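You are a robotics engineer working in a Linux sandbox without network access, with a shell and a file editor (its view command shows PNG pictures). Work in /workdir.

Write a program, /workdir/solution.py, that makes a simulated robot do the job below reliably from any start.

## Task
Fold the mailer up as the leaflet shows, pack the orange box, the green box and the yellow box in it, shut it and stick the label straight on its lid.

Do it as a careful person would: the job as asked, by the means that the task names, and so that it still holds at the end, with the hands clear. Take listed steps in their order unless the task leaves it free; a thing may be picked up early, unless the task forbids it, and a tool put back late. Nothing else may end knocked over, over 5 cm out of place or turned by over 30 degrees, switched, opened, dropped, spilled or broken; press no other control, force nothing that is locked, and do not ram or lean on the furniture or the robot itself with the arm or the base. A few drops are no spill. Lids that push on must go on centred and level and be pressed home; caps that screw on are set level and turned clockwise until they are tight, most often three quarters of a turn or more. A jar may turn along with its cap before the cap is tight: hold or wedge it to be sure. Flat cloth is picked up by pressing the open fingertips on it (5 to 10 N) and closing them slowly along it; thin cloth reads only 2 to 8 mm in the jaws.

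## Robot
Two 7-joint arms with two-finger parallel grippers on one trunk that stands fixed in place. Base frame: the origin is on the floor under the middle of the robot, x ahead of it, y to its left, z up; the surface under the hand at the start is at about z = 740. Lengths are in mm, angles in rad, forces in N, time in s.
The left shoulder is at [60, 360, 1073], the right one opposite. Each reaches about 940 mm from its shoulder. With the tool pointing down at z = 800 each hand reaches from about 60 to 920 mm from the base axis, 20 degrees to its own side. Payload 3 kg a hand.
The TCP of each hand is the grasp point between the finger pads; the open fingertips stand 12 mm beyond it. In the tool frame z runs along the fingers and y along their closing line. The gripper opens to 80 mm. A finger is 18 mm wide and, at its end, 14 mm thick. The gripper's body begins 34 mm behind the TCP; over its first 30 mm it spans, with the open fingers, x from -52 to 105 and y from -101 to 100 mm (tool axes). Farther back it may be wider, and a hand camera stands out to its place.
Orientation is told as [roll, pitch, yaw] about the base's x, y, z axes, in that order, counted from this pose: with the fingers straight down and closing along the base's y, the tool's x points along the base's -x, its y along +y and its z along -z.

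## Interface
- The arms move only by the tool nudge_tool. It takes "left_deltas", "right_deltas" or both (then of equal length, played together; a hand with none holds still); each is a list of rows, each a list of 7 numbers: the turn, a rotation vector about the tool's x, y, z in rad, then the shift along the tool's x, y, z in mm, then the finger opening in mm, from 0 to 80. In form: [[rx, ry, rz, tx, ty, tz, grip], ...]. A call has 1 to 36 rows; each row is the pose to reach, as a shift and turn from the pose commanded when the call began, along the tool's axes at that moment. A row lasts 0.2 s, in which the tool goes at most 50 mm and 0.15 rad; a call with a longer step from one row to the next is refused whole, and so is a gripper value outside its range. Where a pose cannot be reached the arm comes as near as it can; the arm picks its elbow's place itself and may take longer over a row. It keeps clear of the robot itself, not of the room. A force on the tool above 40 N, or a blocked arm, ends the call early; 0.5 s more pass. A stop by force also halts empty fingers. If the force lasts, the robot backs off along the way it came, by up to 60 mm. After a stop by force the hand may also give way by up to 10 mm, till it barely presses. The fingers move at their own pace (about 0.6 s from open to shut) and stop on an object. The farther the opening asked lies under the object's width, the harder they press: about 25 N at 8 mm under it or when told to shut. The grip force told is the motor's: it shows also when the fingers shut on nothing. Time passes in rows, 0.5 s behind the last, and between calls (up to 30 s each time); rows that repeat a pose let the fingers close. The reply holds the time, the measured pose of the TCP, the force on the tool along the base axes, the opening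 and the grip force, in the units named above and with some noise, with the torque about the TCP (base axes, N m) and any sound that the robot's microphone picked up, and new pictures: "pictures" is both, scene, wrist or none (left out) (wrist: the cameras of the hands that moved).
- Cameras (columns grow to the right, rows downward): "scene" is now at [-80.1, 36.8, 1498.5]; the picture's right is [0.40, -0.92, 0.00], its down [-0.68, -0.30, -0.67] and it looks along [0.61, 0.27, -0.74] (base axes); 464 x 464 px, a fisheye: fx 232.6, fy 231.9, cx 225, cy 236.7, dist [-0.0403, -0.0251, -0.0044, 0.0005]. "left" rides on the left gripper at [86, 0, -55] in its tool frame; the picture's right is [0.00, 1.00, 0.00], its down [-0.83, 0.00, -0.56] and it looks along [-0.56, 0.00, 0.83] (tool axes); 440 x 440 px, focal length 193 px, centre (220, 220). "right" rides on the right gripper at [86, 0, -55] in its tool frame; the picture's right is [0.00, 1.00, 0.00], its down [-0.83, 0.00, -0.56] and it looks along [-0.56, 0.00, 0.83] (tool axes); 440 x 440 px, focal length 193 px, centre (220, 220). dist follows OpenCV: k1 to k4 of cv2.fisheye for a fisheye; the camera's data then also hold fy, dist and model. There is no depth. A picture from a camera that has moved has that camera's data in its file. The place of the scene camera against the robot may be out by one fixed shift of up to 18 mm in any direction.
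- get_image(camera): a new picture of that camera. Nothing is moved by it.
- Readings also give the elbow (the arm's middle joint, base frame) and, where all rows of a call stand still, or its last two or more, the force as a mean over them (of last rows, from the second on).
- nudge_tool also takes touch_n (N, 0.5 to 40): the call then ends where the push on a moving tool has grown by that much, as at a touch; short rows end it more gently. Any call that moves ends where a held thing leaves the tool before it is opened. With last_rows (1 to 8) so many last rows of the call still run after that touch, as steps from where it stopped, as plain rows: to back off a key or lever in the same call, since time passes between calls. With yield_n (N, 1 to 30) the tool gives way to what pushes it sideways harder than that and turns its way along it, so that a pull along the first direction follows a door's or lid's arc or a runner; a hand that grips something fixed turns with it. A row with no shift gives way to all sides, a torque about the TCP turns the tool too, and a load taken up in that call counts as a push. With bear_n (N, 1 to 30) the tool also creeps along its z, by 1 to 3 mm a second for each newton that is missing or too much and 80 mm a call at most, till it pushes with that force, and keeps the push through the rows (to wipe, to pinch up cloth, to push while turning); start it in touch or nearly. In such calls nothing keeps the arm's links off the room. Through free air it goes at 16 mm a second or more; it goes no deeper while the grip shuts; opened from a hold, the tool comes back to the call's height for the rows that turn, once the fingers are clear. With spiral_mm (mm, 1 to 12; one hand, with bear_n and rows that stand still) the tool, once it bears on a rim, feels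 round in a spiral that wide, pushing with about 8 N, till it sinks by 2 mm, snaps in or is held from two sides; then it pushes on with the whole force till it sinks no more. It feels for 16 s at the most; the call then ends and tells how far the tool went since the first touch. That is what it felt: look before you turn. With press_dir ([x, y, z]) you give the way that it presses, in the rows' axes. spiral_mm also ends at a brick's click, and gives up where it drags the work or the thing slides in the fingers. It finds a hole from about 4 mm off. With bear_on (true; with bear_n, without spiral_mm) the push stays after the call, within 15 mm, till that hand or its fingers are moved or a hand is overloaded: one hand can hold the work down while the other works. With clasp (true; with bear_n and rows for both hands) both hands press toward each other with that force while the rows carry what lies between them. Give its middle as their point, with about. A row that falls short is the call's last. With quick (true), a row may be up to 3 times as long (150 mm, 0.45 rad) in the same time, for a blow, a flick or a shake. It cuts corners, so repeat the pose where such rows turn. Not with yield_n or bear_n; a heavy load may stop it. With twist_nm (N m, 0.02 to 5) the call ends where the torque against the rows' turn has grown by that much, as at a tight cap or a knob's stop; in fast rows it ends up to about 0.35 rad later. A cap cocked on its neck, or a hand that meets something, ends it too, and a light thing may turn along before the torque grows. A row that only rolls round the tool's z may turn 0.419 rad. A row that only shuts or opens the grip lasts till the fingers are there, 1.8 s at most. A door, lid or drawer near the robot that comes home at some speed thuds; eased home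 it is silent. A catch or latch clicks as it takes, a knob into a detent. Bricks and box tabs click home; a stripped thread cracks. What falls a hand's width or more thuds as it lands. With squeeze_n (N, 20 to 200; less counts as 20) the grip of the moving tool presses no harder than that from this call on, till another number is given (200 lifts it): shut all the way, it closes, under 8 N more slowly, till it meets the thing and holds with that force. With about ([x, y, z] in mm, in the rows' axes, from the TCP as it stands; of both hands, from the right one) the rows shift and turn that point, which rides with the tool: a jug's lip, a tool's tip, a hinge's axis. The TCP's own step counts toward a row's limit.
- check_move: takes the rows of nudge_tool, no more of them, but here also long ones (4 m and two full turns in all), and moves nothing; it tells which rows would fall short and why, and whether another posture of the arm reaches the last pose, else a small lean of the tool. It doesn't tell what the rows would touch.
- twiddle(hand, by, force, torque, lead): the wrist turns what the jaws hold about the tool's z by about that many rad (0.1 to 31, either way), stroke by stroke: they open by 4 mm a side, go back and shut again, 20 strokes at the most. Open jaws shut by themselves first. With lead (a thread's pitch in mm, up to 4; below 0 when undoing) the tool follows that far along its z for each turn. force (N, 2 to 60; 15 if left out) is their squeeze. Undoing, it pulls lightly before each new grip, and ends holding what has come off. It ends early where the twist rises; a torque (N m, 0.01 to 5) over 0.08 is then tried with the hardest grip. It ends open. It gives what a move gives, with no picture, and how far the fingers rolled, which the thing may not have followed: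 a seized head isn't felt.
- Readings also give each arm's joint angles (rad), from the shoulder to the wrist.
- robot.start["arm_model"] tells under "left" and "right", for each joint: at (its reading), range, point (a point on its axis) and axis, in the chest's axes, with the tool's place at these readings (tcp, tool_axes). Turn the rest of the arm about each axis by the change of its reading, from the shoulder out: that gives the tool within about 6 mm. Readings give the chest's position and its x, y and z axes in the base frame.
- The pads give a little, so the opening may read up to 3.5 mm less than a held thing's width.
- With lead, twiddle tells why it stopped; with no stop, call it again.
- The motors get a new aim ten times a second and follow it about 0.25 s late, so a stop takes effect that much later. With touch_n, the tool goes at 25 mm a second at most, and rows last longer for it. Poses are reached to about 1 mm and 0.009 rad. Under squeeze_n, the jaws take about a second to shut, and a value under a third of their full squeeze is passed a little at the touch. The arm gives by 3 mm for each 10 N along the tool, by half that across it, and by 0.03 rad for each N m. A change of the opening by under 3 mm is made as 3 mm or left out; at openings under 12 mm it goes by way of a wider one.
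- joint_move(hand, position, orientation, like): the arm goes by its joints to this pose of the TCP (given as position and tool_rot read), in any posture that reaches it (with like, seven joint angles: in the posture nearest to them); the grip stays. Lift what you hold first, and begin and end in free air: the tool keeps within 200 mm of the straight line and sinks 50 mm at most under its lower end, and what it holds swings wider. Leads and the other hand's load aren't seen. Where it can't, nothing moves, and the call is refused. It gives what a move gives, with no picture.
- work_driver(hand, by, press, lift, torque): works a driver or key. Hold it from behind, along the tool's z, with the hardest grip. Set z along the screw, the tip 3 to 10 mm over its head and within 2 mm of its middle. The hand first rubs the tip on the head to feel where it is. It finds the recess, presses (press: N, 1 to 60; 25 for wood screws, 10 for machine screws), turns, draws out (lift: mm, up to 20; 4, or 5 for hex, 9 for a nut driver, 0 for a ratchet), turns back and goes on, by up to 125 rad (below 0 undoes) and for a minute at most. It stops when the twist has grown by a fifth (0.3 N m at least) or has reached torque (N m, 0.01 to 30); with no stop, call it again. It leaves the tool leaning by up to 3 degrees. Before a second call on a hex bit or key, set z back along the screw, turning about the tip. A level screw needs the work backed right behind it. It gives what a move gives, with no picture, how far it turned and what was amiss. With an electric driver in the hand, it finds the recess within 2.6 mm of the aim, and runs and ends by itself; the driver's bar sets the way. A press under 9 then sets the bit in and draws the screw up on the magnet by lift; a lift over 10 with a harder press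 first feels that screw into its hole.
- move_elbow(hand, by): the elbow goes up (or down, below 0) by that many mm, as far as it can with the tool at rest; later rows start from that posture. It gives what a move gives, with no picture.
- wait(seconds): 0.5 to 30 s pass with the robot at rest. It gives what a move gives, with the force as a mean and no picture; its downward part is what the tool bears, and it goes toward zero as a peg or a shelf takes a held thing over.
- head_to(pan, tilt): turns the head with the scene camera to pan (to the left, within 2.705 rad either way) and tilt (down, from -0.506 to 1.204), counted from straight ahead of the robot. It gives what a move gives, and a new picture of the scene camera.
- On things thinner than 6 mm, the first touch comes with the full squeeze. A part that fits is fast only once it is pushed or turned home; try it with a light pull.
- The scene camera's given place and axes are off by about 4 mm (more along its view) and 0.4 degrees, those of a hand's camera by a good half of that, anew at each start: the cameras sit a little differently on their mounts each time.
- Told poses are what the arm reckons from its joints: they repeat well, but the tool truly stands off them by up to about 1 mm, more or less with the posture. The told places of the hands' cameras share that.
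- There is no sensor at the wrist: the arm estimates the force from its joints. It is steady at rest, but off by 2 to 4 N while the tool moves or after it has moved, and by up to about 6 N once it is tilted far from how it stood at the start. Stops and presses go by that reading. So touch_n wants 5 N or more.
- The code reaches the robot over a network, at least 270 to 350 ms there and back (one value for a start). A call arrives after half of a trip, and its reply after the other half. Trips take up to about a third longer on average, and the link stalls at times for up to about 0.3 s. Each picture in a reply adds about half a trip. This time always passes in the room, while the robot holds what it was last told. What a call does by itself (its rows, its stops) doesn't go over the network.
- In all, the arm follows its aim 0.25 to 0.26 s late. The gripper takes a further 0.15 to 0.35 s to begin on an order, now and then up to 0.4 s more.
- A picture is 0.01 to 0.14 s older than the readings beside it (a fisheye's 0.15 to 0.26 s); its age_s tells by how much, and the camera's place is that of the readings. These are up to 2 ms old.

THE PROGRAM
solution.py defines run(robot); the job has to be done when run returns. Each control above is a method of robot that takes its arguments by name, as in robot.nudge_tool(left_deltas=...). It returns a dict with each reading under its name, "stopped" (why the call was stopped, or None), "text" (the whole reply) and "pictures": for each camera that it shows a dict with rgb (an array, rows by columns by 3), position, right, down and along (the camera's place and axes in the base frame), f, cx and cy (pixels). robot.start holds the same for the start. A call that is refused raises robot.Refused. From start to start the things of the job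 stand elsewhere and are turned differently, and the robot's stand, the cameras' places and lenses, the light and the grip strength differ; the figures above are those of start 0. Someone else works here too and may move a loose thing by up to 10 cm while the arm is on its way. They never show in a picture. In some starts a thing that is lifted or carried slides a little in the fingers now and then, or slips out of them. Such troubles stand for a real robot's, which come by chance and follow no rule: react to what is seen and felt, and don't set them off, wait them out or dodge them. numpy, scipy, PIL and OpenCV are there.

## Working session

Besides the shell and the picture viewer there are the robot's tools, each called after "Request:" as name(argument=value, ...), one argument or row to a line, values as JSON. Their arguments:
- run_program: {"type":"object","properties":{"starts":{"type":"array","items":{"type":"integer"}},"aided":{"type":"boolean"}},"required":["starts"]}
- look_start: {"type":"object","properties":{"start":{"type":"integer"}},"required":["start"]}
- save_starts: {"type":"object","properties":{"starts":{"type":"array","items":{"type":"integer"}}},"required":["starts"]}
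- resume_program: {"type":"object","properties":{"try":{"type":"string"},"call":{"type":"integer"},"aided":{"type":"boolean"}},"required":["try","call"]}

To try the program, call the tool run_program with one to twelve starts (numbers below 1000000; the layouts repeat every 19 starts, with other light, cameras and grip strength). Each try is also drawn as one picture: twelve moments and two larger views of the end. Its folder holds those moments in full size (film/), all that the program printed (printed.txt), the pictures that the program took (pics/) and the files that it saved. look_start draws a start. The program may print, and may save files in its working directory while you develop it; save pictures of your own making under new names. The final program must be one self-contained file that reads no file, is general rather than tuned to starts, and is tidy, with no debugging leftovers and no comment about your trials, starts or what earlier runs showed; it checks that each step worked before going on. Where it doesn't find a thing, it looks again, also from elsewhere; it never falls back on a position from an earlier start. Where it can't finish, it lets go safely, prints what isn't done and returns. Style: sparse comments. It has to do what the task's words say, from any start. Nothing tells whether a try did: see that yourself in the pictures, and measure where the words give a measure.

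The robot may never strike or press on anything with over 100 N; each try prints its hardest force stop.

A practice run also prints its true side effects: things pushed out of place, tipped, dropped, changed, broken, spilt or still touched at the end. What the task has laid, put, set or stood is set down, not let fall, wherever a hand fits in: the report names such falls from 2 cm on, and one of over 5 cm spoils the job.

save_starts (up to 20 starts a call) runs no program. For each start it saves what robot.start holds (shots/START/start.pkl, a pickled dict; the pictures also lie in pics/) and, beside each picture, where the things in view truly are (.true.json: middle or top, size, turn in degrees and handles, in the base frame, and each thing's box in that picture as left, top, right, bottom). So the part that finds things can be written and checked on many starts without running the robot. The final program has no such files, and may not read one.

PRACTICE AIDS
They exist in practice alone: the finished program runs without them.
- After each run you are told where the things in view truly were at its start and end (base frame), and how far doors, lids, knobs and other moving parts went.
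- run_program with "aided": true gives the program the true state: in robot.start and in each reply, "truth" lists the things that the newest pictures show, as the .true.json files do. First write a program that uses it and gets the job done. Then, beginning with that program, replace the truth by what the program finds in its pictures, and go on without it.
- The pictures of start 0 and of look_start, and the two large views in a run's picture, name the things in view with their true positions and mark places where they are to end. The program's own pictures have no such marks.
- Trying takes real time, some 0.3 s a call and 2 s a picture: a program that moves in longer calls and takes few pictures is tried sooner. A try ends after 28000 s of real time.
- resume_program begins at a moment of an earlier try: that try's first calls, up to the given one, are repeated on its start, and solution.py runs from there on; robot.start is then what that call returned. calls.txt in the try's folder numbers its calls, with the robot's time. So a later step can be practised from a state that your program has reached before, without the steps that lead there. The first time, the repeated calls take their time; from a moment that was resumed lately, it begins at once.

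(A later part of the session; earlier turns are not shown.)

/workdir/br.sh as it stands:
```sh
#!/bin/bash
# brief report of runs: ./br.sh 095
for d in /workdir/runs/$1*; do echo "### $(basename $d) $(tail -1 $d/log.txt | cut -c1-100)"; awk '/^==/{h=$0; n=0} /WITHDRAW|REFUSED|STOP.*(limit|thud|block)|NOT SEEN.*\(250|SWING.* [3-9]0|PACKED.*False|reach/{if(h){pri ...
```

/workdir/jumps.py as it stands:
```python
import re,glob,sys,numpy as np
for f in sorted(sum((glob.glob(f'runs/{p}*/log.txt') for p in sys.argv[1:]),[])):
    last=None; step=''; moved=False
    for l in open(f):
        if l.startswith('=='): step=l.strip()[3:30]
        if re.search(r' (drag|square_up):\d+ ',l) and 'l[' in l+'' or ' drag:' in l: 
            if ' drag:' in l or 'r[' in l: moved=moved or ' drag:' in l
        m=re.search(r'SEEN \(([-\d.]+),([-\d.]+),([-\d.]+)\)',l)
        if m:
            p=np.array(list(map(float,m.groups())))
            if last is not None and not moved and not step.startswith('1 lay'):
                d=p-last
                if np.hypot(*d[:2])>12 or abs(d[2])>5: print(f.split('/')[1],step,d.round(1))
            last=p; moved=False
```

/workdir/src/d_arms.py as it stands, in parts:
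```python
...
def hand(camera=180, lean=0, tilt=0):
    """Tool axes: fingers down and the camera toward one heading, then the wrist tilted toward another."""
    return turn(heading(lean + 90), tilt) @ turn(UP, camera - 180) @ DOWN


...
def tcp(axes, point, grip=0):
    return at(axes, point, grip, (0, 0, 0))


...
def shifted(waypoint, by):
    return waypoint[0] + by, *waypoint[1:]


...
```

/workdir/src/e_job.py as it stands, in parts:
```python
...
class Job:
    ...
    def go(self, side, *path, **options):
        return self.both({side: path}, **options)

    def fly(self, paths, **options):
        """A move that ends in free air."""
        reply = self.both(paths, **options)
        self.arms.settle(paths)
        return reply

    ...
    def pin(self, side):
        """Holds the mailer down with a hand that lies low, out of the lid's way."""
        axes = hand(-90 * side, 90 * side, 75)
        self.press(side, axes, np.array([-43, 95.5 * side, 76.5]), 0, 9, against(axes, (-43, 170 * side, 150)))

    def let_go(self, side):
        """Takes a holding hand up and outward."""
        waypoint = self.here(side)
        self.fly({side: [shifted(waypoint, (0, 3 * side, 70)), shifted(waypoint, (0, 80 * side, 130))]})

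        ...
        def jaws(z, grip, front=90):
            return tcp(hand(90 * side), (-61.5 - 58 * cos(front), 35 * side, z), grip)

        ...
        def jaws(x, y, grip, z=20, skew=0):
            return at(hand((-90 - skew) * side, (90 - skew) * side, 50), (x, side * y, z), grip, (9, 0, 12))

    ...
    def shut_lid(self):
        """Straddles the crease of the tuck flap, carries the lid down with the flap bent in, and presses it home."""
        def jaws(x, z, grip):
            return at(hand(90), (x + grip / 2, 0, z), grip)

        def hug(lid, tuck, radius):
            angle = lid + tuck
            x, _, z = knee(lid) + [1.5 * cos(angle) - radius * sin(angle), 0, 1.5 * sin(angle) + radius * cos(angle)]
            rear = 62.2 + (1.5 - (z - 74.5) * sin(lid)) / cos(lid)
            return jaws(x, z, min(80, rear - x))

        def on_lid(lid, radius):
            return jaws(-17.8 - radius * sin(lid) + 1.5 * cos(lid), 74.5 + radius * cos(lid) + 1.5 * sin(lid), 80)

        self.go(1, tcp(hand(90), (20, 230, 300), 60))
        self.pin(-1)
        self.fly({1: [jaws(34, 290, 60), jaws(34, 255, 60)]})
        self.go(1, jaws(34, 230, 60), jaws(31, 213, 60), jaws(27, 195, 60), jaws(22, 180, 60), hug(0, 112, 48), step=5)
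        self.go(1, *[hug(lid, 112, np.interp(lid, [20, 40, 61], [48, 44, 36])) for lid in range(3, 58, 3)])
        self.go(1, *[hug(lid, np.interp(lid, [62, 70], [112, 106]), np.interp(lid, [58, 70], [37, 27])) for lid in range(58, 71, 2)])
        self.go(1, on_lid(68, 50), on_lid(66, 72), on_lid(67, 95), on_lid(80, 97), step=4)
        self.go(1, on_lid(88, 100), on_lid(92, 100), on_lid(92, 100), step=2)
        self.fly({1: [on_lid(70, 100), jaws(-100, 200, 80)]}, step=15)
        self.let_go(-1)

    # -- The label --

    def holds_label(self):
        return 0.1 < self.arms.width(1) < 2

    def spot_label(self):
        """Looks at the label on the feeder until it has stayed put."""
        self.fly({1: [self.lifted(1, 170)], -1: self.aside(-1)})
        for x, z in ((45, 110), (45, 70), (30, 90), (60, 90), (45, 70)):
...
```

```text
truly, at the start (base frame, mm): mailer middle [458.0, -22.0, 741.0], turned -111.0 degrees; orange box middle [477.0, -478.0, 756.0], turned -51.0 degrees; mailer inside top [462.0, -24.0, 743.0], turned -111.0 degrees; green box middle [544.0, -428.0, 756.0], turned -58.0 degrees; yellow box middle [612.0, -379.0, 756.0], turned -52.0 degrees; label middle [531.0, 312.0, 815.0], turned -85.0 degrees; mailer left back ear middle [592.0, 58.0, 741.0], turned to 0.0 degrees (shut 90.0, open 0.0); mailer left outer wall middle [506.0, 104.0, 741.0], turned to 0.0 degrees (shut 90.0, open 0.0); mailer back wall middle [550.0, -57.0, 741.0], turned to -0.0 degrees (shut 90.0, open 0.0); mailer left wall top middle [520.0, 141.0, 741.0], turned to 0.0 degrees (shut 90.0, open 0.0); mailer left inner wall middle [534.0, 178.0, 741.0], turned to 0.0 degrees (shut 90.0, open 0.0); mailer left lid wing middle [681.0, 16.0, 741.0], turned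 to 0.0 degrees (shut 90.0, open 0.0); mailer left front ear middle [412.0, 127.0, 741.0], turned to -0.0 degrees (shut 90.0, open 0.0); mailer front wall middle [367.0, 13.0, 741.0], turned to 0.0 degrees (shut 90.0, open 0.0); service kit board middle [545.0, -428.0, 744.0], turned -54.0 degrees; mailer lid middle [640.0, -91.0, 741.0], turned to -0.0 degrees (shut 90.0, open 0.0)
truly, at the end (base frame, mm): label middle [447.0, -106.0, 814.0], turned -84.0 degrees; mailer left wall top middle [436.0, -10.0, 814.0], turned to 90.6 degrees (shut 90.0, open 0.0); mailer left lid wing middle [439.0, -18.0, 785.0], turned to 90.3 degrees (shut 90.0, open 0.0); mailer left outer wall middle [436.0, -7.0, 778.0], turned to 89.6 degrees (shut 90.0, open 0.0); mailer left inner wall middle [437.0, -14.0, 778.0], turned to 88.8 degrees (shut 90.0, open 0.0); mailer lid middle [446.0, -105.0, 812.0], turned to 91.5 degrees (shut 90.0, open 0.0); service kit board middle [545.0, -428.0, 744.0], turned -54.0 degrees; mailer back wall middle [506.0, -99.0, 778.0], turned to 90.7 degrees (shut 90.0, open 0.0); mailer front wall middle [384.0, -111.0, 778.0], turned to 89.4 degrees (shut 90.0, open 0.0); label feeder middle [556.0, 315.0, 777.0], turned -85.0 degrees; mailer right wall top middle [455.0, -199.0, 814.0], turned to 91.7 degrees (shut 90.0, open 0.0); mailer right outer wall middle [455.0, -203.0, 778.0], turned to 89.6 degrees (shut 90.0, open 0.0); mailer right inner wall middle [454.0, -196.0, 778.0], turned to 87.7 degrees (shut 90.0, open 0.0)
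truly, parts that move: mailer left back ear turns from 90 (shut) to 0 (open) degrees: 0 at the start, -19.7 to 143.3 on the way, 89.6 at the end; mailer left outer wall turns from 90 (shut) to 0 (open) degrees: 0 at the start, -0.3 to 90.4 on the way, 89.6 at the end; mailer back wall turns from 90 (shut) to 0 (open) degrees: -0 at the start, -0 to 144.7 on the way, 90.7 at the end; mailer left wall top turns from 90 (shut) to 0 (open) degrees: 0 at the start, -0.9 to 94.3 on the way, 90.6 at the end; mailer left inner wall turns from 90 (shut) to 0 (open) degrees: 0 at the start, 0 to 133.5 on the way, 88.8 at the end; mailer left lid wing turns from 90 (shut) to 0 (open) degrees: 0 at the start, -1.3 to 154.6 on the way, 90.3 at the end; mailer left front ear turns from 90 (shut) to 0 (open) degrees: -0 at the start, -48.1 to 149.7 on the way, 89.6 at the end; mailer front wall turns from 90 (shut) to 0 (open) degrees: 0 at the start, 0 to 153.4 on the way, 89.4 at the end
done

start 95: the program ran to its end; ended at 1014 s after 288 calls; force stops 0; side effects: none; picture: runs/118_start95/film.png
truly, at the start (base frame, mm): mailer middle [523.0, 65.0, 741.0], turned -95.0 degrees; orange box middle [584.0, -273.0, 756.0], turned -84.0 degrees; mailer inside top [527.0, 64.0, 743.0], turned -95.0 degrees; green box middle [668.0, -269.0, 756.0], turned -91.0 degrees; yellow box middle [752.0, -264.0, 756.0], turned -85.0 degrees; label middle [661.0, 444.0, 815.0], turned -91.0 degrees; service kit board middle [669.0, -268.0, 744.0], turned -87.0 degrees; mailer left wall top middle [537.0, 239.0, 741.0], turned to 0.0 degrees (shut 90.0, open 0.0); mailer left back ear middle [629.0, 179.0, 741.0], turned to 0.0 degrees (shut 90.0, open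 0.0); mailer left inner wall middle [540.0, 278.0, 741.0], turned to 0.0 degrees (shut 90.0, open 0.0); mailer left outer wall middle [534.0, 199.0, 741.0], turned to 0.0 degrees (shut 90.0, open 0.0); mailer right inner wall middle [506.0, -149.0, 741.0], turned to 0.0 degrees (shut 90.0, open 0.0); mailer right wall top middle [509.0, -110.0, 741.0], turned to 0.0 degrees (shut 90.0, open 0.0); mailer right back ear middle [610.0, -65.0, 741.0], turned to 0.0 degrees (shut 90.0, open 0.0); mailer left lid wing middle [726.0, 163.0, 741.0], turned to 0.0 degrees (shut 90.0, open 0.0); mailer left front ear middle [437.0, 195.0, 741.0], turned to -0.0 degrees (shut 90.0, open 0.0)
truly, at the end (base frame, mm): label middle [487.0, 67.0, 814.0], turned -88.0 degrees; service kit board middle [669.0, -268.0, 744.0], turned -87.0 degrees; label feeder middle [687.0, 444.0, 777.0], turned -91.0 degrees; mailer left wall top middle [486.0, 162.0, 815.0], turned to 77.3 degrees (shut 90.0, open 0.0); mailer right wall top middle [494.0, -28.0, 815.0], turned to 81.0 degrees (shut 90.0, open 0.0); mailer left outer wall middle [486.0, 165.0, 778.0], turned to 89.7 degrees (shut 90.0, open 0.0); mailer right outer wall middle [494.0, -32.0, 778.0], turned to 89.7 degrees (shut 90.0, open 0.0); mailer left inner wall middle [486.0, 158.0, 780.0], turned to 102.0 degrees (shut 90.0, open 0.0); mailer right inner wall middle [494.0, -25.0, 780.0], turned to 98.4 degrees (shut 90.0, open 0.0); mailer lid middle [491.0, 67.0, 812.0], turned to 91.5 degrees (shut 90.0, open 0.0); mailer back wall middle [551.0, 69.0, 778.0], turned to 90.7 degrees (shut 90.0, open 0.0); mailer front wall middle [428.0, 64.0, 778.0], turned to 89.4 degrees (shut 90.0, open 0.0)
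truly, parts that move: mailer left wall top turns from 90 (shut) to 0 (open) degrees: 0 at the start, -1 to 81.9 on the way, 77.3 at the end; mailer left back ear turns from 90 (shut) to 0 (open) degrees: 0 at the start, -19 to 146.2 on the way, 89.6 at the end; mailer left inner wall turns from 90 (shut) to 0 (open) degrees: 0 at the start, 0 to 134.2 on the way, 102 at the end; mailer left outer wall turns from 90 (shut) to 0 (open) degrees: 0 at the start, -1.2 to 90.4 on the way, 89.7 at the end; mailer right inner wall turns from 90 (shut) to 0 (open) degrees: 0 at the start, 0 to 131.5 on the way, 98.4 at the end; mailer right wall top turns from 90 (shut) to 0 (open) degrees: 0 at the start, -0.9 to 82.4 on the way, 81 at the end; mailer right back ear turns from 90 (shut) to 0 (open) degrees: 0 at the start, -19.4 to 145.9 on the way, 89.6 at the end; mailer left lid wing turns from 90 (shut) to 0 (open) degrees: 0 at the start, 0 to 155.3 on the way, 90.6 at the end
done

start 96: the program ran to its end; ended at 1011 s after 290 calls; force stops 0; side effects: none; picture: runs/118_start96/film.png
truly, at the start (base frame, mm): mailer middle [483.0, 99.0, 741.0], turned -61.0 degrees; orange box middle [537.0, -299.0, 756.0], turned -84.0 degrees; mailer inside top [486.0, 101.0, 743.0], turned -61.0 degrees; green box middle [621.0, -295.0, 756.0], turned -91.0 degrees; yellow box middle [705.0, -290.0, 756.0], turned -85.0 degrees; label middle [591.0, 443.0, 815.0], turned -96.0 degrees; service kit board middle [622.0, -295.0, 744.0], turned -87.0 degrees; mailer right inner wall middle [588.0, -87.0, 741.0], turned to 0.0 degrees (shut 90.0, open 0.0); mailer right wall top middle [568.0, -53.0, 741.0], turned to 0.0 degrees (shut 90.0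, open 0.0); mailer lid middle [652.0, 195.0, 741.0], turned to -0.0 degrees (shut 90.0, open 0.0); mailer back wall middle [568.0, 147.0, 741.0], turned to -0.0 degrees (shut 90.0, open 0.0); mailer right front ear middle [458.0, -55.0, 741.0], turned to -0.0 degrees (shut 90.0, open 0.0); mailer right outer wall middle [549.0, -18.0, 741.0], turned to 0.0 degrees (shut 90.0, open 0.0); mailer left lid wing middle [597.0, 294.0, 741.0], turned to 0.0 degrees (shut 90.0, open 0.0); mailer left back ear middle [507.0, 254.0, 741.0], turned to 0.0 degrees (shut 90.0, open 0.0); mailer right lid wing middle [708.0, 95.0, 741.0], turned to 0.0 degrees (shut 90.0, open 0.0)
truly, at the end (base frame, mm): label middle [471.0, 51.0, 814.0], turned -88.0 degrees; label feeder middle [617.0, 440.0, 777.0], turned -96.0 degrees; service kit board middle [622.0, -295.0, 744.0], turned -87.0 degrees; mailer left wall top middle [469.0, 148.0, 815.0], turned to 80.9 degrees (shut 90.0, open 0.0); mailer right wall top middle [473.0, -43.0, 815.0], turned to 79.9 degrees (shut 90.0, open 0.0); mailer left outer wall middle [469.0, 151.0, 778.0], turned to 89.7 degrees (shut 90.0, open 0.0); mailer left lid wing middle [470.0, 139.0, 785.0], turned to 90.0 degrees (shut 90.0, open 0.0); mailer left inner wall middle [469.0, 144.0, 780.0], turned to 98.5 degrees (shut 90.0, open 0.0); mailer right outer wall middle [473.0, -46.0, 778.0], turned to 89.7 degrees (shut 90.0, open 0.0); mailer right inner wall middle [473.0, -39.0, 780.0], turned to 99.5 degrees (shut 90.0, open 0.0); mailer lid middle [472.0, 52.0, 812.0], turned to 91.5 degrees (shut 90.0, open 0.0); mailer back wall middle [532.0, 54.0, 778.0], turned to 90.7 degrees (shut 90.0, open 0.0); mailer front wall middle [409.0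, 51.0, 778.0], turned to 89.4 degrees (shut 90.0, open 0.0)
truly, parts that move: mailer right inner wall turns from 90 (shut) to 0 (open) degrees: 0 at the start, 0 to 133.1 on the way, 99.5 at the end; mailer right wall top turns from 90 (shut) to 0 (open) degrees: 0 at the start, -0.9 to 80.8 on the way, 79.9 at the end; mailer lid turns from 90 (shut) to 0 (open) degrees: -0 at the start, -2.8 to 91.5 on the way, 91.5 at the end; mailer back wall turns from 90 (shut) to 0 (open) degrees: -0 at the start, -0 to 144.3 on the way, 90.7 at the end; mailer right front ear turns from 90 (shut) to 0 (open) degrees: -0 at the start, -49.5 to 156.3 on the way, 89.6 at the end; mailer right outer wall turns from 90 (shut) to 0 (open) degrees: 0 at the start, -1.3 to 90.5 on the way, 89.7 at the end; mailer left lid wing turns from 90 (shut) to 0 (open) degrees: 0 at the start, -1.2 to 155.1 on the way, 90 at the end; mailer left back ear turns from 90 (shut) to 0 (open) degrees: 0 at the start, -18.9 to 147.7 on the way, 89.6 at the end
done

start 97: the program ran to its end; ended at 1081 s after 319 calls; force stops 0; side effects: none; picture: runs/118_start97/film.png
truly, at the start (base frame, mm): mailer middle [455.0, -37.0, 741.0], turned -91.0 degrees; orange box middle [673.0, -384.0, 756.0], turned 88.0 degrees; mailer inside top [459.0, -37.0, 743.0], turned -91.0 degrees; green box middle [590.0, -376.0, 756.0], turned 81.0 degrees; yellow box middle [506.0, -368.0, 756.0], turned 87.0 degrees; label middle [618.0, 248.0, 815.0], turned -61.0 degrees; mailer right inner wall middle [452.0, -251.0, 741.0], turned to 0.0 degrees (shut 90.0, open 0.0); mailer right wall top middle [453.0, -212.0, 741.0], turned to 0.0 degrees (shut 90.0, open 0.0);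 service kit board middle [589.0, -376.0, 744.0], turned 85.0 degrees; mailer right outer wall middle [453.0, -172.0, 741.0], turned to 0.0 degrees (shut 90.0, open 0.0); mailer right back ear middle [550.0, -161.0, 741.0], turned to 0.0 degrees (shut 90.0, open 0.0); mailer right front ear middle [357.0, -159.0, 741.0], turned to 0.0 degrees (shut 90.0, open 0.0); mailer left back ear middle [554.0, 84.0, 741.0], turned to 0.0 degrees (shut 90.0, open 0.0); mailer back wall middle [553.0, -39.0, 741.0], turned to -0.0 degrees (shut 90.0, open 0.0); mailer left lid wing middle [651.0, 74.0, 741.0], turned to 0.0 degrees (shut 90.0, open 0.0); mailer right lid wing middle [648.0, -154.0, 741.0], turned to 0.0 degrees (shut 90.0, open 0.0)
truly, at the end (base frame, mm): label middle [478.0, -47.0, 814.0], turned -84.0 degrees; service kit board middle [589.0, -378.0, 744.0], turned 85.0 degrees; label feeder middle [641.0, 260.0, 777.0], turned -61.0 degrees; mailer left wall top middle [469.0, 48.0, 815.0], turned to 87.2 degrees (shut 90.0, open 0.0); mailer right wall top middle [488.0, -142.0, 815.0], turned to 78.5 degrees (shut 90.0, open 0.0); mailer left outer wall middle [468.0, 51.0, 778.0], turned to 89.6 degrees (shut 90.0, open 0.0); mailer right outer wall middle [488.0, -145.0, 778.0], turned to 89.7 degrees (shut 90.0, open 0.0); mailer left lid wing middle [471.0, 40.0, 785.0], turned to 90.0 degrees (shut 90.0, open 0.0); mailer left inner wall middle [469.0, 44.0, 779.0], turned to 92.3 degrees (shut 90.0, open 0.0); mailer right inner wall middle [487.0, -138.0, 780.0], turned to 100.8 degrees (shut 90.0, open 0.0); mailer lid middle [479.0, -47.0, 812.0], turned to 91.5 degrees (shut 90.0, open 0.0); mailer back wall middle [539.0, -41.0, 778.0],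 turned to 90.7 degrees (shut 90.0, open 0.0); mailer front wall middle [417.0, -53.0, 778.0], turned to 89.4 degrees (shut 90.0, open 0.0)
truly, parts that move: mailer right inner wall turns from 90 (shut) to 0 (open) degrees: 0 at the start, 0 to 131.8 on the way, 100.8 at the end; mailer right wall top turns from 90 (shut) to 0 (open) degrees: 0 at the start, -0.9 to 79.8 on the way, 78.5 at the end; mailer right outer wall turns from 90 (shut) to 0 (open) degrees: 0 at the start, -3.2 to 90.4 on the way, 89.7 at the end; mailer right back ear turns from 90 (shut) to 0 (open) degrees: 0 at the start, -19.5 to 150.7 on the way, 89.6 at the end; mailer right front ear turns from 90 (shut) to 0 (open) degrees: 0 at the start, -41.2 to 152 on the way, 89.6 at the end; mailer left back ear turns from 90 (shut) to 0 (open) degrees: 0 at the start, -19.5 to 150.3 on the way, 89.6 at the end; mailer back wall turns from 90 (shut) to 0 (open) degrees: -0 at the start, -0 to 144.6 on the way, 90.7 at the end; mailer left lid wing turns from 90 (shut) to 0 (open) degrees: 0 at the start, -0.9 to 154.6 on the way, 90 at the end
done

start 98: the program ran to its end; ended at 1180 s after 329 calls; force stops 0; side effects: none; picture: runs/118_start98/film.png
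truly, at the start (base frame, mm): mailer middle [415.0, 44.0, 741.0], turned -103.0 degrees; orange box middle [535.0, -328.0, 756.0], turned 80.0 degrees; mailer inside top [419.0, 43.0, 743.0], turned -103.0 degrees; green box middle [453.0, -309.0, 756.0], turned 73.0 degrees; yellow box middle [371.0, -290.0, 756.0], turned 79.0 degrees; label middle [548.0, 419.0, 815.0], turned -97.0 degrees; mailer left lid wing middle [631.0, 112.0, 741.0], turned to 0.0 degrees (shut 90.0, open 0.0); mailer left back ear middle [537.0, 142.0, 741.0], turned to 0.0 degrees (shut 90.0, open 0.0); mailer lid middle [605.0, 0.0, 741.0], turned to -0.0 degrees (shut 90.0, open 0.0); mailer back wall middle [511.0, 22.0, 741.0], turned to -0.0 degrees (shut 90.0, open 0.0); mailer left outer wall middle [446.0, 175.0, 741.0], turned to 0.0 degrees (shut 90.0, open 0.0); mailer left wall top middle [455.0, 214.0, 741.0], turned to 0.0 degrees (shut 90.0, open 0.0); service kit board middle [452.0, -309.0, 744.0], turned 77.0 degrees; mailer left inner wall middle [463.0, 252.0, 741.0], turned to 0.0 degrees (shut 90.0, open 0.0); mailer tuck flap middle [695.0, -21.0, 741.0], turned to -0.0 degrees (shut 90.0, open 0.0); label feeder middle [574.0, 416.0, 777.0], turned -97.0 degrees
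truly, at the end (base frame, mm): mailer middle [472.0, 109.0, 741.0], turned -79.0 degrees; label middle [548.0, 419.0, 815.0], turned -97.0 degrees; mailer right lid wing middle [484.0, 24.0, 826.0], turned to 91.5 degrees (shut 90.0, open 0.0); mailer left lid wing middle [451.0, 193.0, 826.0], turned to 90.6 degrees (shut 90.0, open 0.0); mailer right wall top middle [491.0, 16.0, 814.0], turned to 93.9 degrees (shut 90.0, open 0.0); mailer left wall top middle [454.0, 203.0, 814.0], turned to 91.4 degrees (shut 90.0, open 0.0); mailer tuck flap middle [404.0, 96.0, 872.0], turned to 52.9 degrees (shut 90.0, open 0.0); mailer right outer wall middle [491.0, 13.0, 778.0], turned to 89.7 degrees (shut 90.0, open 0.0); mailer left outer wall middle [454.0, 206.0, 778.0], turned to 89.6 degrees (shut 90.0, open 0.0); mailer lid middle [483.0, 111.0, 849.0], turned to 54.3 degrees (shut 90.0, open 0.0); label feeder middle [574.0, 416.0, 777.0], turned -97.0 degrees; mailer back wall middle [532.0, 121.0, 778.0], turned to 91.0 degrees (shut 90.0, open 0.0); mailer front wall middle [413.0, 98.0, 778.0], turned to 90.7 degrees (shut 90.0, open 0.0); service kit board middle [452.0, -309.0, 744.0], turned 77.0 degrees
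truly, parts that move: mailer left lid wing turns from 90 (shut) to 0 (open) degrees: 0 at the start, -1.4 to 155.4 on the way, 90.6 at the end; mailer left back ear turns from 90 (shut) to 0 (open) degrees: 0 at the start, -19.3 to 146.7 on the way, 89.6 at the end; mailer lid turns from 90 (shut) to 0 (open) degrees: -0 at the start, -3.1 to 87 on the way, 54.3 at the end; mailer back wall turns from 90 (shut) to 0 (open) degrees: -0 at the start, -0 to 144.4 on the way, 91 at the end; mailer left outer wall turns from 90 (shut) to 0 (open) degrees: 0 at the start, -0.8 to 90.4 on the way, 89.6 at the end; mailer left wall top turns from 90 (shut) to 0 (open) degrees: 0 at the start, -0.9 to 94.9 on the way, 91.4 at the end; mailer left inner wall turns from 90 (shut) to 0 (open) degrees: 0 at the start, 0 to 133.9 on the way, 87.9 at the end; mailer tuck flap turns from 90 (shut) to 0 (open) degrees: -0 at the start, -1.2 to 116.1 on the way, 52.9 at the end
Stopped in 17 shut the lid: it does not look as it should

start 99: the program ran to its end; ended at 1030 s after 296 calls; force stops 0; side effects: none; picture: runs/118_start99/film.png
truly, at the start (base frame, mm): mailer middle [518.0, 72.0, 741.0], turned -101.0 degrees; orange box middle [513.0, -297.0, 756.0], turned -102.0 degrees; mailer inside top [522.0, 71.0, 743.0], turned -101.0 degrees; green box middle [594.0, -318.0, 756.0], turned -109.0 degrees; yellow box middle [676.0, -340.0, 756.0], turned -103.0 degrees; label middle [610.0, 390.0, 815.0], turned -115.0 degrees; label feeder middle [634.0, 379.0, 777.0], turned -115.0 degrees; service kit board middle [595.0, -319.0, 744.0], turned -105.0 degrees; mailer left back ear middle [637.0, 173.0, 741.0], turned to 0.0 degrees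 (shut 90.0, open 0.0); mailer left inner wall middle [561.0, 282.0, 741.0], turned to 0.0 degrees (shut 90.0, open 0.0); mailer left wall top middle [553.0, 243.0, 741.0], turned to 0.0 degrees (shut 90.0, open 0.0); mailer left outer wall middle [545.0, 204.0, 741.0], turned to 0.0 degrees (shut 90.0, open 0.0); mailer left lid wing middle [731.0, 145.0, 741.0], turned to 0.0 degrees (shut 90.0, open 0.0); mailer right inner wall middle [476.0, -138.0, 741.0], turned to 0.0 degrees (shut 90.0, open 0.0); mailer right wall top middle [483.0, -100.0, 741.0], turned to 0.0 degrees (shut 90.0, open 0.0); mailer right back ear middle [588.0, -68.0, 741.0], turned to 0.0 degrees (shut 90.0, open 0.0)
truly, at the end (base frame, mm): label middle [492.0, 84.0, 814.0], turned -88.0 degrees; mailer left wall top middle [485.0, 179.0, 814.0], turned to 91.8 degrees (shut 90.0, open 0.0); mailer right wall top middle [493.0, -11.0, 815.0], turned to 89.5 degrees (shut 90.0, open 0.0); mailer left lid wing middle [487.0, 171.0, 785.0], turned to 90.1 degrees (shut 90.0, open 0.0); mailer right lid wing middle [495.0, -3.0, 785.0], turned to 89.4 degrees (shut 90.0, open 0.0); mailer left outer wall middle [485.0, 183.0, 778.0], turned to 89.6 degrees (shut 90.0, open 0.0); mailer right outer wall middle [493.0, -14.0, 778.0], turned to 89.6 degrees (shut 90.0, open 0.0); mailer left inner wall middle [486.0, 176.0, 778.0], turned to 87.6 degrees (shut 90.0, open 0.0); mailer right inner wall middle [493.0, -7.0, 779.0], turned to 89.9 degrees (shut 90.0, open 0.0); label feeder middle [634.0, 379.0, 777.0], turned -115.0 degrees; mailer lid middle [490.0, 84.0, 812.0], turned to 91.5 degrees (shut 90.0, open 0.0); mailer back wall middle [550.0, 87.0, 778.0], turned to 90.7 degrees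 (shut 90.0, open 0.0); mailer front wall middle [428.0, 82.0, 778.0], turned to 89.4 degrees (shut 90.0, open 0.0); service kit board middle [595.0, -319.0, 744.0], turned -105.0 degrees
truly, parts that move: mailer left back ear turns from 90 (shut) to 0 (open) degrees: 0 at the start, -19.8 to 145.8 on the way, 89.6 at the end; mailer left inner wall turns from 90 (shut) to 0 (open) degrees: 0 at the start, 0 to 134.2 on the way, 87.6 at the end; mailer left wall top turns from 90 (shut) to 0 (open) degrees: 0 at the start, -0.9 to 94.9 on the way, 91.8 at the end; mailer left outer wall turns from 90 (shut) to 0 (open) degrees: 0 at the start, -0.8 to 90.5 on the way, 89.6 at the end; mailer left lid wing turns from 90 (shut) to 0 (open) degrees: 0 at the start, -1.4 to 154.4 on the way, 90.1 at the end; mailer right inner wall turns from 90 (shut) to 0 (open) degrees: 0 at the start, 0 to 134.5 on the way, 89.9 at the end; mailer right wall top turns from 90 (shut) to 0 (open) degrees: 0 at the start, -1 to 90.6 on the way, 89.5 at the end; mailer right back ear turns from 90 (shut) to 0 (open) degrees: 0 at the start, -20 to 150.9 on the way, 89.6 at the end
done
```

```bash
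cd /workdir && ./br.sh 118 170; python3 jumps.py 118 | head -30
```

```text
### 118_start88 DONE
== 13 pack the yellow box call 227
   WITHDRAW the yellow box has swung down in the jaws pack:1252
   PACKED yellow False (array([  -7., -361.,   16.]), 112.0, 0)
### 118_start89 DONE
### 118_start90 DONE
== 8 fold and lock the left wall call 102
138 t=506 pump:1144  l[19] e=1.9,0.1,15.8 w=15.2 g=10 lF=-1,-1,4 rF=4,-1,3 STOP row 19 (left hand): F 40 N 
140 t=511 pump:1144  l[12] e=1.7,-1.5,16.1 w=15.0 g=10 lF=-1,-1,5 STOP row 12 (left hand): F 40 N 
   WITHDRAW row 12 (left hand): the force on the tool passed  fold_wall:1078 latch_wall:1169 pump:1144
== 13 pack the yellow box call 239
   WITHDRAW row 4 (right hand): the held thing left the tool; pack:1249
   PACKED yellow False (array([ 201., -285.,   16.]), -64.0, 0)
### 118_start91 DONE
### 118_start92 DONE
### 118_start93 DONE
### 118_start94 DONE
== 11 pack the orange box call 209
   WITHDRAW row 4 (right hand): the held thing left the tool; pack:1249
   PACKED orange False (array([  29., -372.,   16.]), -51.0, 0)
== 19 stick the label on call 300
319 t=1130 stick_label:1376  r[8] e=-0.3,-0.3,-7.3 w=0.2 STOP row 6 (right hand): F 40 N 
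### 118_start95 DONE
### 118_start96 DONE
### 118_start97 DONE
### 118_start98 FAILED shut the lid it does not look as it should
== 17 shut the lid call 264
   WITHDRAW it does not look as it should run:1577 attempt:1408
### 118_start99 DONE
118_start90 17 shut the lid call 287 [-17.5   5.3   9. ]
118_start94 17 shut the lid call 281 [-10.7   4.4   5.7]
118_start97 17 shut the lid call 275 [-10.1   3.9   5.5]
118_start98 17 shut the lid call 264 [-17.6   2.3   9.3]
```

```bash
cd /workdir && awk '/^== 14/{p=1} p' runs/118_start98/log.txt | grep -E 'SEEN|==|PACK' | sed 's/ lFE=[^ ]*//; s/ lBE=[^ ]*//; s/ rFE=[^ ]*//; s/ rBE=[^ ]*//; s/ [lr][OTI]=[^ ]*//g' | cut -c1-200; awk '/^== 17/{p=1} p' runs/118_start98/log.txt | cut -c1-150 | sed -n 1,15p; awk '/^== 17/{p=1} /^== 18/{p=0} p' runs/118_start99/log.txt | cut -c1-150 | sed -n 1,15p; grep PACKED runs/118_start98/log.txt
```

```text
== 14 fold the tuck flap call 235
   SEEN (490.4,107.2,1.9) true (490.0,107.0,2.0) tilt 0 ov=0.89 F=91/? B=88/? tuck=48/50 rW=-2/-3 cpu 1.0
== 15 fold the right wing call 244
   SEEN (490.5,108.9,2.0) true (490.0,108.0,2.0) tilt 0 ov=0.90 F=91/? B=90/? tuck=48/49 rW=87/92 cpu 0.8
== 16 fold the left wing call 254
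   SEEN (491.3,108.8,1.9) true (490.0,108.0,2.0) tilt 0 ov=0.91 F=91/? B=90/? tuck=48/49 lW=93/91 rW=87/91 cpu 1.0
== 17 shut the lid call 264
   SEEN (473.7,111.1,11.2) true (473.0,112.0,11.0) tilt 0 ov=0.96 F=91/89 B=92/91 lid=45/46 tuck=67/66 lW=93/91 rW=87/92 cpu 1.8
   SEEN (473.3,111.4,11.2) true (473.0,111.0,11.0) tilt 0 ov=0.96 F=92/91 B=92/91 lid=52/53 tuck=53/53 lW=93/91 rW=86/92 cpu 1.4
   SEEN (473.2,111.0,11.1) true (472.0,111.0,11.0) tilt 0 ov=0.96 F=92/91 B=92/91 lid=53/54 tuck=53/53 lW=93/91 rW=86/92 cpu 1.6
   SEEN (473.3,109.7,11.2) true (472.0,110.0,11.0) tilt 0 ov=0.96 F=92/91 B=92/91 lid=54/54 tuck=54/53 lW=93/91 rW=86/92 cpu 2.3
   SEEN (473.2,109.0,11.1) true (472.0,109.0,11.0) tilt 0 ov=0.96 F=92/91 B=92/91 lid=53/54 tuck=53/53 lW=92/91 rW=85/92 cpu 1.2
== 17 shut the lid call 264
   ROOM lid now 15 best (486.4,71.6,0.5) 22
265 t=938 shut_lid:1308  l[2] e=0.1,0.2,0.2 w=59.8 
266 t=945 press:745  r[29] e=0.3,-0.2,-0.3 w=0.0 rF=2,4,4 
267 t=947 press:746  r[7] e=0.6,1.4,4.9 w=0.0 rF=-2,3,18 
268 t=948 press:748  r[2] e=0.7,1.5,7.1 w=0.0 rF=-3,2,24 
269 t=951 shut_lid:1310  l[7] e=-0.0,-0.4,0.0 w=59.8 rF=-1,3,23 
270 t=956 shut_lid:1311  l[20] e=1.1,0.7,1.7 w=46.2 rF=-0,3,23 
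271 t=961 shut_lid:1312  l[19] e=0.6,0.6,2.0 w=68.6 lF=-1,3,7 rF=-0,4,22 
272 t=964 shut_lid:1313  l[7] e=1.2,-0.1,5.8 w=80.1 lF=-4,2,12 rF=1,4,21 
273 t=969 shut_lid:1314  l[21] e=1.4,-0.0,2.8 w=80.1 lF=2,1,7 rF=-1,5,19 
274 t=972 shut_lid:1315  l[13] e=4.3,-0.5,15.3 w=80.1 lF=1,9,36 rF=-1,4,17 
275 t=975 shut_lid:1316  l[10] e=0.3,0.8,0.7 w=80.1 rF=-2,4,20 
276 t=977 let_go:766  r[5] e=-0.6,0.8,-0.2 w=0.0 rF=0,5,4 
277 t=983 overview:801  l[28] e=1.3,-0.5,-0.3 w=80.1 r[28] e=0.2,-0.8,0.9 w=79.8 
== 17 shut the lid call 256
   ROOM lid now 20 best (486.4,0.0,0.0) 22
257 t=899 shut_lid:1308  l[2] e=-0.5,-0.1,-0.2 w=59.8 
258 t=906 press:745  r[29] e=0.1,0.9,0.5 w=0.0 rF=-2,6,3 
259 t=908 press:746  r[7] e=0.4,0.9,5.7 w=0.0 rF=-5,3,18 
260 t=909 press:748  r[2] e=0.4,0.9,8.1 w=0.0 rF=-6,2,27 
261 t=912 shut_lid:1310  l[7] e=0.6,1.1,0.6 w=59.8 rF=-6,2,27 
262 t=918 shut_lid:1311  l[21] e=-0.2,-0.8,0.1 w=46.2 lF=1,-1,5 rF=-5,3,26 
263 t=923 shut_lid:1312  l[19] e=0.2,-1.0,1.7 w=66.0 lF=-2,1,9 rF=-3,3,26 
264 t=925 shut_lid:1313  l[7] e=-0.7,-1.1,3.0 w=80.1 lF=-4,-1,10 rF=-3,3,25 
265 t=930 shut_lid:1314  l[21] e=0.5,-1.2,0.9 w=80.1 rF=-3,5,26 
266 t=934 shut_lid:1315  l[13] e=-0.5,-0.8,0.5 w=80.1 rF=-3,5,25 
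267 t=936 shut_lid:1316  l[10] e=-0.4,-1.2,0.0 w=79.9 rF=-3,5,26 
268 t=938 let_go:766  r[5] e=0.3,-0.2,0.2 w=0.0 rF=-2,7,-0 
269 t=945 overview:801  l[28] e=0.7,-0.9,-0.4 w=79.9 r[28] e=-0.0,0.1,-0.1 w=80.1 
   PACKED orange True (array([  4., -47.,  11.]), -3.0, 0)
   PACKED green True (array([ 1., 48., 11.]), 3.0, 0)
   PACKED yellow True (array([ 1.,  2., 11.]), -1.0, 0)
```

View /workdir/runs/118_start98/film.png

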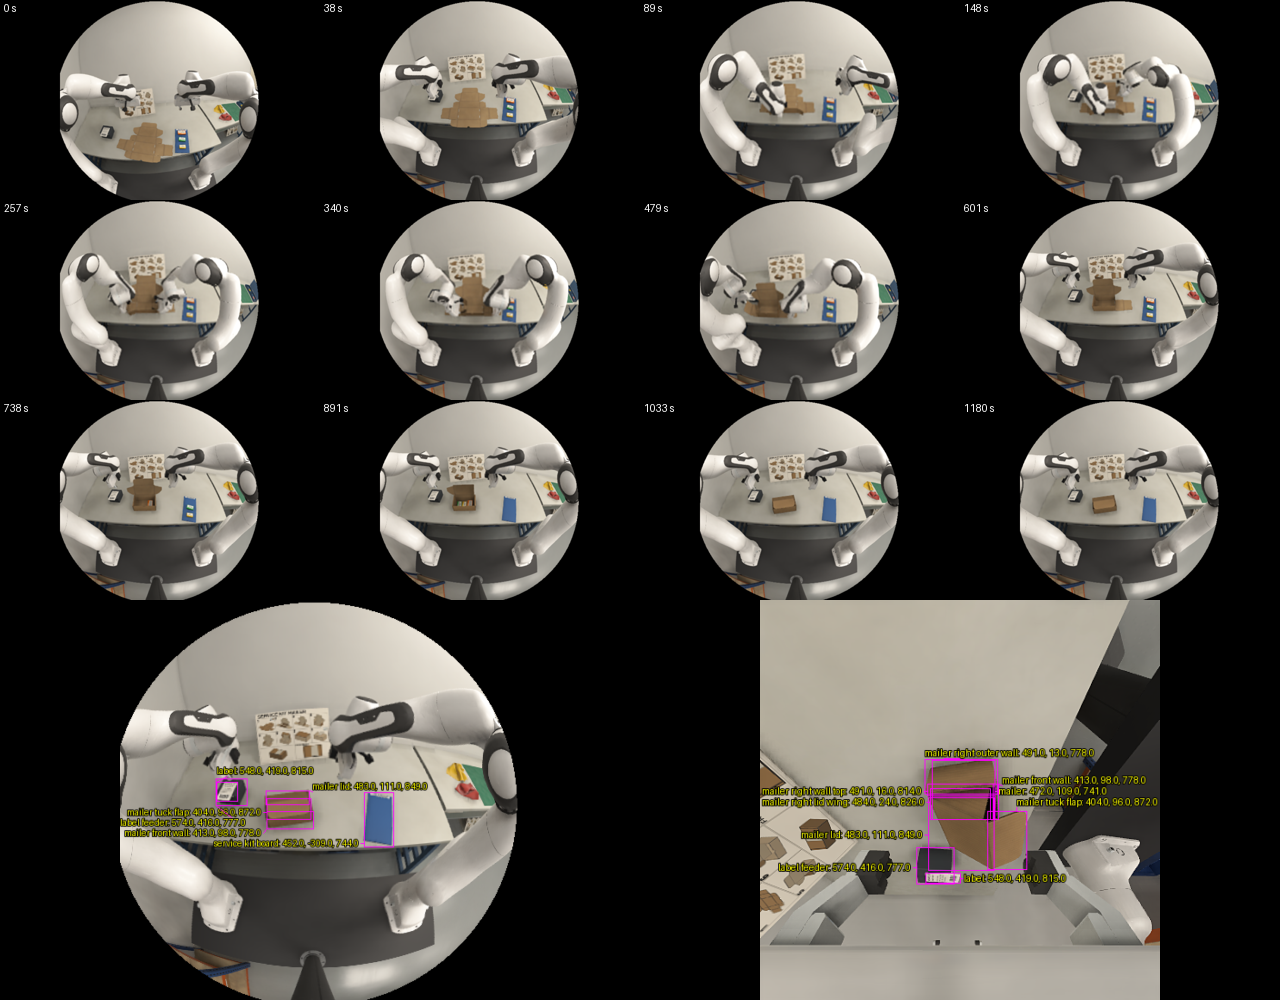

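```bash
cd /workdir && python3 build.py from=118_start98:17 stop=18 tries=1 dense=shut_lid split=4 keys=B,lid,tuck,F
```

```text
resume 118_start98 call 264 shut the lid
```

Request:
resume_program(
  try="118_start98",
  call=264,
  aided=true,
)

```text
start 98: the program ran to its end; ended at 1025 s after 43 calls; force stops 0; side effects: none; picture: runs/119_start98/film.png
truly, at the start (base frame, mm): mailer middle [415.0, 44.0, 741.0], turned -103.0 degrees; orange box middle [535.0, -328.0, 756.0], turned 80.0 degrees; mailer inside top [419.0, 43.0, 743.0], turned -103.0 degrees; green box middle [453.0, -309.0, 756.0], turned 73.0 degrees; yellow box middle [371.0, -290.0, 756.0], turned 79.0 degrees; label middle [548.0, 419.0, 815.0], turned -97.0 degrees; mailer left lid wing middle [631.0, 112.0, 741.0], turned to 0.0 degrees (shut 90.0, open 0.0); mailer left back ear middle [537.0, 142.0, 741.0], turned to 0.0 degrees (shut 90.0, open 0.0); mailer lid middle [605.0, 0.0, 741.0], turned to -0.0 degrees (shut 90.0, open 0.0); mailer back wall middle [511.0, 22.0, 741.0], turned to -0.0 degrees (shut 90.0, open 0.0); mailer left outer wall middle [446.0, 175.0, 741.0], turned to 0.0 degrees (shut 90.0, open 0.0); mailer left wall top middle [455.0, 214.0, 741.0], turned to 0.0 degrees (shut 90.0, open 0.0); service kit board middle [452.0, -309.0, 744.0], turned 77.0 degrees; mailer left inner wall middle [463.0, 252.0, 741.0], turned to 0.0 degrees (shut 90.0, open 0.0); mailer tuck flap middle [695.0, -21.0, 741.0], turned to -0.0 degrees (shut 90.0, open 0.0); label feeder middle [574.0, 416.0, 777.0], turned -97.0 degrees
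truly, at the end (base frame, mm): label middle [548.0, 419.0, 815.0], turned -97.0 degrees; mailer right wall top middle [491.0, 20.0, 814.0], turned to 94.9 degrees (shut 90.0, open 0.0); mailer left wall top middle [456.0, 207.0, 814.0], turned to 91.6 degrees (shut 90.0, open 0.0); mailer right lid wing middle [484.0, 27.0, 804.0], turned to 91.6 degrees (shut 90.0, open 0.0); mailer left lid wing middle [453.0, 197.0, 804.0], turned to 90.7 degrees (shut 90.0, open 0.0); mailer right outer wall middle [491.0, 16.0, 778.0], turned to 89.7 degrees (shut 90.0, open 0.0); mailer left outer wall middle [455.0, 210.0, 778.0], turned to 89.6 degrees (shut 90.0, open 0.0); label feeder middle [574.0, 416.0, 777.0], turned -97.0 degrees; mailer lid middle [476.0, 114.0, 831.0], turned to 73.4 degrees (shut 90.0, open 0.0); mailer tuck flap middle [417.0, 103.0, 814.0], turned to 101.9 degrees (shut 90.0, open 0.0); mailer back wall middle [533.0, 124.0, 778.0], turned to 91.0 degrees (shut 90.0, open 0.0); mailer front wall middle [412.0, 102.0, 778.0], turned to 88.9 degrees (shut 90.0, open 0.0); service kit board middle [452.0, -309.0, 744.0], turned 77.0 degrees
truly, parts that move: mailer left lid wing turns from 90 (shut) to 0 (open) degrees: 0 at the start, -1.4 to 155.4 on the way, 90.7 at the end; mailer left back ear turns from 90 (shut) to 0 (open) degrees: 0 at the start, -19.3 to 146.7 on the way, 89.6 at the end; mailer lid turns from 90 (shut) to 0 (open) degrees: -0 at the start, -3.1 to 79.3 on the way, 73.4 at the end; mailer back wall turns from 90 (shut) to 0 (open) degrees: -0 at the start, -0 to 144.4 on the way, 91 at the end; mailer left outer wall turns from 90 (shut) to 0 (open) degrees: 0 at the start, -0.8 to 90.4 on the way, 89.6 at the end;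 mailer left wall top turns from 90 (shut) to 0 (open) degrees: 0 at the start, -0.9 to 94.9 on the way, 91.6 at the end; mailer left inner wall turns from 90 (shut) to 0 (open) degrees: 0 at the start, 0 to 133.9 on the way, 87.9 at the end; mailer tuck flap turns from 90 (shut) to 0 (open) degrees: -0 at the start, -1.2 to 115.1 on the way, 101.9 at the end
Stopped in 17 shut the lid: it does not look as it should
```

```bash
cd /workdir && cat > dn.sh <<'E'
#!/bin/bash
# dense log in one line a call: dn.sh RUN pattern
cat /workdir/runs/$1*/log.txt | awk '/^ +T /{sub(/^ +T/,""); printf "%s\n",$0; next} {if(p)printf "\n"; p=0} /^[0-9]/{printf "%s",$0; next} {print}' | sed 's/ t=[0-9]*//; s/  */ /g' | grep -E "$2" | cut -c1-${3:-170}
E
chmod +x dn.sh; ./dn.sh 119 'shut_lid|SEEN'
```

```text
265 shut_lid:1308 l[2] e=0.7,0.0,-0.3 w=59.8 (490.0,108.0,2.0) tilt 0 tuck=48.7
277 shut_lid:1310 l[4] e=0.5,-0.2,0.6 w=59.8 rF=-1,3,23 (490.0,108.0,2.0) tilt 0 F=89.9 B=89.6 tuck=48.7
278 shut_lid:1310 l[3] e=0.8,-0.7,1.4 w=59.8 rF=-1,3,23 (490.0,108.0,2.0) tilt 0 F=89.9 B=89.6 tuck=48.7
279 shut_lid:1311 l[4] e=-0.1,0.3,-0.1 w=59.8 rF=-1,3,24 (490.0,108.0,2.0) tilt 0 F=89.9 B=89.6 tuck=48.7
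280 shut_lid:1311 l[4] e=0.1,0.5,-0.4 w=59.8 rF=-1,3,24 (490.0,108.0,2.0) tilt 0 F=89.9 B=89.7 tuck=58.6
281 shut_lid:1311 l[4] e=-0.7,0.8,-0.3 w=60.2 rF=-1,3,23 (490.0,108.0,2.0) tilt 0 F=89.9 B=89.7 tuck=80.3
282 shut_lid:1311 l[4] e=0.5,1.1,1.4 w=60.2 lF=0,3,8 rF=-1,3,23 (490.0,108.0,2.0) tilt 0 F=89.9 B=89.6 tuck=99.7
283 shut_lid:1311 l[4] e=0.0,0.7,0.6 w=46.2 lF=2,2,5 rF=-1,3,23 (490.0,108.0,2.0) tilt 0 F=89.9 B=89.6 lid=4.7 tuck=113.5
284 shut_lid:1311 l[1] e=0.1,0.9,0.7 w=46.2 rF=-0,3,23 (490.0,108.0,2.0) tilt 0 F=89.9 B=89.8 lid=6.4 tuck=112.7
285 shut_lid:1312 l[4] e=0.3,0.3,1.0 w=46.2 lF=2,0,5 rF=-0,3,23 (490.0,108.0,2.0) tilt 0 F=89.9 B=91.0 lid=13.3 tuck=114.1
286 shut_lid:1312 l[4] e=0.6,0.5,1.5 w=50.4 g=2 lF=1,1,7 rF=0,4,22 (490.0,108.0,2.0) tilt 0 F=89.9 B=91.1 lid=20.2 tuck=113.8
287 shut_lid:1312 l[4] e=0.5,0.2,1.4 w=54.2 g=2 lF=0,2,6 rF=-0,3,23 (490.0,108.0,2.0) tilt 0 F=89.9 B=91.0 lid=31.8 tuck=114.2
288 shut_lid:1312 l[4] e=0.5,-0.3,2.0 w=59.5 g=4 lF=3,1,6 rF=-0,3,23 (490.0,108.0,2.0) tilt 0 F=89.9 B=91.1 lid=43.0 tuck=115.1
289 shut_lid:1312 l[3] e=0.6,-0.5,3.1 w=66.8 g=2 lF=-0,-0,9 rF=1,3,23 (490.0,108.0,2.0) tilt 0 F=89.9 B=90.9 lid=50.4 tuck=115.1
290 shut_lid:1313 l[4] e=0.6,-0.3,3.8 w=71.4 lF=-1,0,12 rF=1,3,22 (490.0,108.0,2.0) tilt 0 F=89.9 B=90.5 lid=57.1 tuck=113.9
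291 shut_lid:1313 l[3] e=0.4,-0.5,4.5 w=80.1 lF=-3,2,12 rF=1,4,22 (490.0,108.0,2.0) tilt 0 F=89.9 B=89.3 lid=63.2 tuck=107.0
292 shut_lid:1314 l[4] e=1.0,0.5,0.5 w=80.1 lF=4,2,0 rF=-0,4,22 (485.0,110.0,4.0) tilt 0 F=89.1 B=91.1 lid=61.7 tuck=105.7
293 shut_lid:1314 l[4] e=0.5,0.3,-0.4 w=80.1 lF=4,2,-1 rF=-0,4,22 (482.0,111.0,6.0) tilt 0 F=88.9 B=91.0 lid=61.0 tuck=105.7
294 shut_lid:1314 l[4] e=-0.2,0.1,-0.3 w=80.1 rF=-0,4,22 (477.0,113.0,9.0) tilt 0 F=88.9 lid=61.1 tuck=105.6
295 shut_lid:1314 l[4] e=1.6,0.1,1.8 w=80.1 lF=5,2,4 rF=-1,5,22 (474.0,114.0,11.0) tilt 0 F=88.5 lid=61.4 tuck=105.2
296 shut_lid:1314 l[4] e=1.0,-0.8,1.0 w=80.1 lF=4,1,5 rF=-1,5,21 (473.0,114.0,11.0) tilt 0 F=88.6 lid=72.8 tuck=102.0
297 shut_lid:1314 l[1] e=1.2,-0.8,1.3 w=80.1 lF=4,3,6 rF=-1,5,21 (473.0,114.0,11.0) tilt 0 F=88.7 lid=75.0 tuck=101.0
298 shut_lid:1315 l[4] e=2.7,-0.8,4.5 w=80.1 lF=5,1,14 rF=-0,5,20 (473.0,114.0,11.0) tilt 0 F=88.8 lid=77.2 tuck=99.8
299 shut_lid:1315 l[4] e=4.3,-1.0,9.3 w=80.1 lF=7,5,23 rF=-0,5,19 (473.0,114.0,11.0) tilt 0 F=88.8 lid=78.1 tuck=99.3
300 shut_lid:1315 l[4] e=4.0,-1.2,14.1 w=80.1 lF=4,8,34 rF=0,4,20 (473.0,113.0,11.0) tilt 0 F=88.8 lid=79.3 tuck=98.6
301 shut_lid:1315 l[1] e=4.0,-1.3,14.0 w=80.1 lF=4,8,34 rF=-0,4,19 (473.0,113.0,11.0) tilt 0 F=88.8 lid=79.3 tuck=98.5
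302 shut_lid:1316 l[4] e=-0.3,-0.1,-0.7 w=79.8 rF=-0,4,21 (473.0,113.0,11.0) tilt 0 F=88.9 lid=78.9 tuck=98.8
303 shut_lid:1316 l[4] e=0.0,-0.2,-1.5 w=79.8 rF=-0,3,21 (473.0,113.0,11.0) tilt 0 F=88.9 B=91.0 lid=78.9 tuck=98.8
304 shut_lid:1316 l[2] e=0.2,0.5,-0.7 w=79.8 rF=-0,3,21 (473.0,113.0,11.0) tilt 0 F=88.9 B=91.0 lid=78.9 tuck=98.8
307 overview:801 l[28] e=-0.3,-0.2,0.0 w=79.8 r[28] e=0.5,0.2,0.0 w=79.4 SEEN (473.9,113.0,10.6) true None tilt None ov=0.97 F=90/89 B=91/91 lid=73/73 tuck=96/102 lFE=85/
```

```bash
cd /workdir && python3 - <<'E'
p='src/e_job.py'; s=open(p).read()
a=s.index("        self.go(1, tcp(hand(90), (20, 230, 300), 60))"); b=s.index("    # -- The label --")
s=s[:a]+"""        start = min(self.mailer['lid'], 54)
        self.go(1, tcp(hand(90), (20, 230, 300), 60))
        self.pin(-1)
        if start < 15:
            self.fly({1: [jaws(34, 290, 60), jaws(34, 255, 60)]})
            self.go(1, jaws(34, 230, 60), jaws(31, 213, 60), jaws(27, 195, 60), jaws(22, 180, 60), hug(0, 112, 48), step=5)
        else:
            self.fly({1: [shifted(hug(start, 50), by) for by in ((0, 0, 130), (0, 0, 30))]})
            self.go(1, *[hug(start, tuck) for tuck in range(52, 113, 6)], step=4)
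        self.go(1, *[hug(lid, 112) for lid in range(3, 58, 3) if lid > start])
        self.go(1, *[hug(lid, np.interp(lid, [62, 70], [112, 106])) for lid in range(58, 71, 2)])
        # Once the flap is well in, friction holds the lid; a pad that slid along it would drag the mailer.
        self.go(1, on_lid(76, 50), on_lid(84, 50), step=1.6)
        self.let_go(-1)
        self.fly({1: [on_lid(50, 52), on_lid(62, 100)]}, step=15)
        self.go(1, on_lid(76, 100), on_lid(84, 100), step=4)
        self.go(1, on_lid(88, 100), on_lid(92, 100), on_lid(92, 100), step=2)
        self.fly({1: [on_lid(70, 100), jaws(-100, 200, 80)]}, step=15)

"""+s[b:]
s=s.replace("""        def hug(lid, tuck, radius):
            angle = lid + tuck
""","""        def hug(lid, tuck):
            angle, radius = lid + tuck, np.interp(lid, [20, 40, 58, 70], [48, 44, 37, 27])
""").replace("hug(0, 112, 48)","hug(0, 112)")
open(p,'w').write(s)
E
python3 build.py from=118_start98:17 stop=18 tries=1 dense=shut_lid split=4 keys=B,lid,tuck,F
```

```text
resume 118_start98 call 264 shut the lid
```

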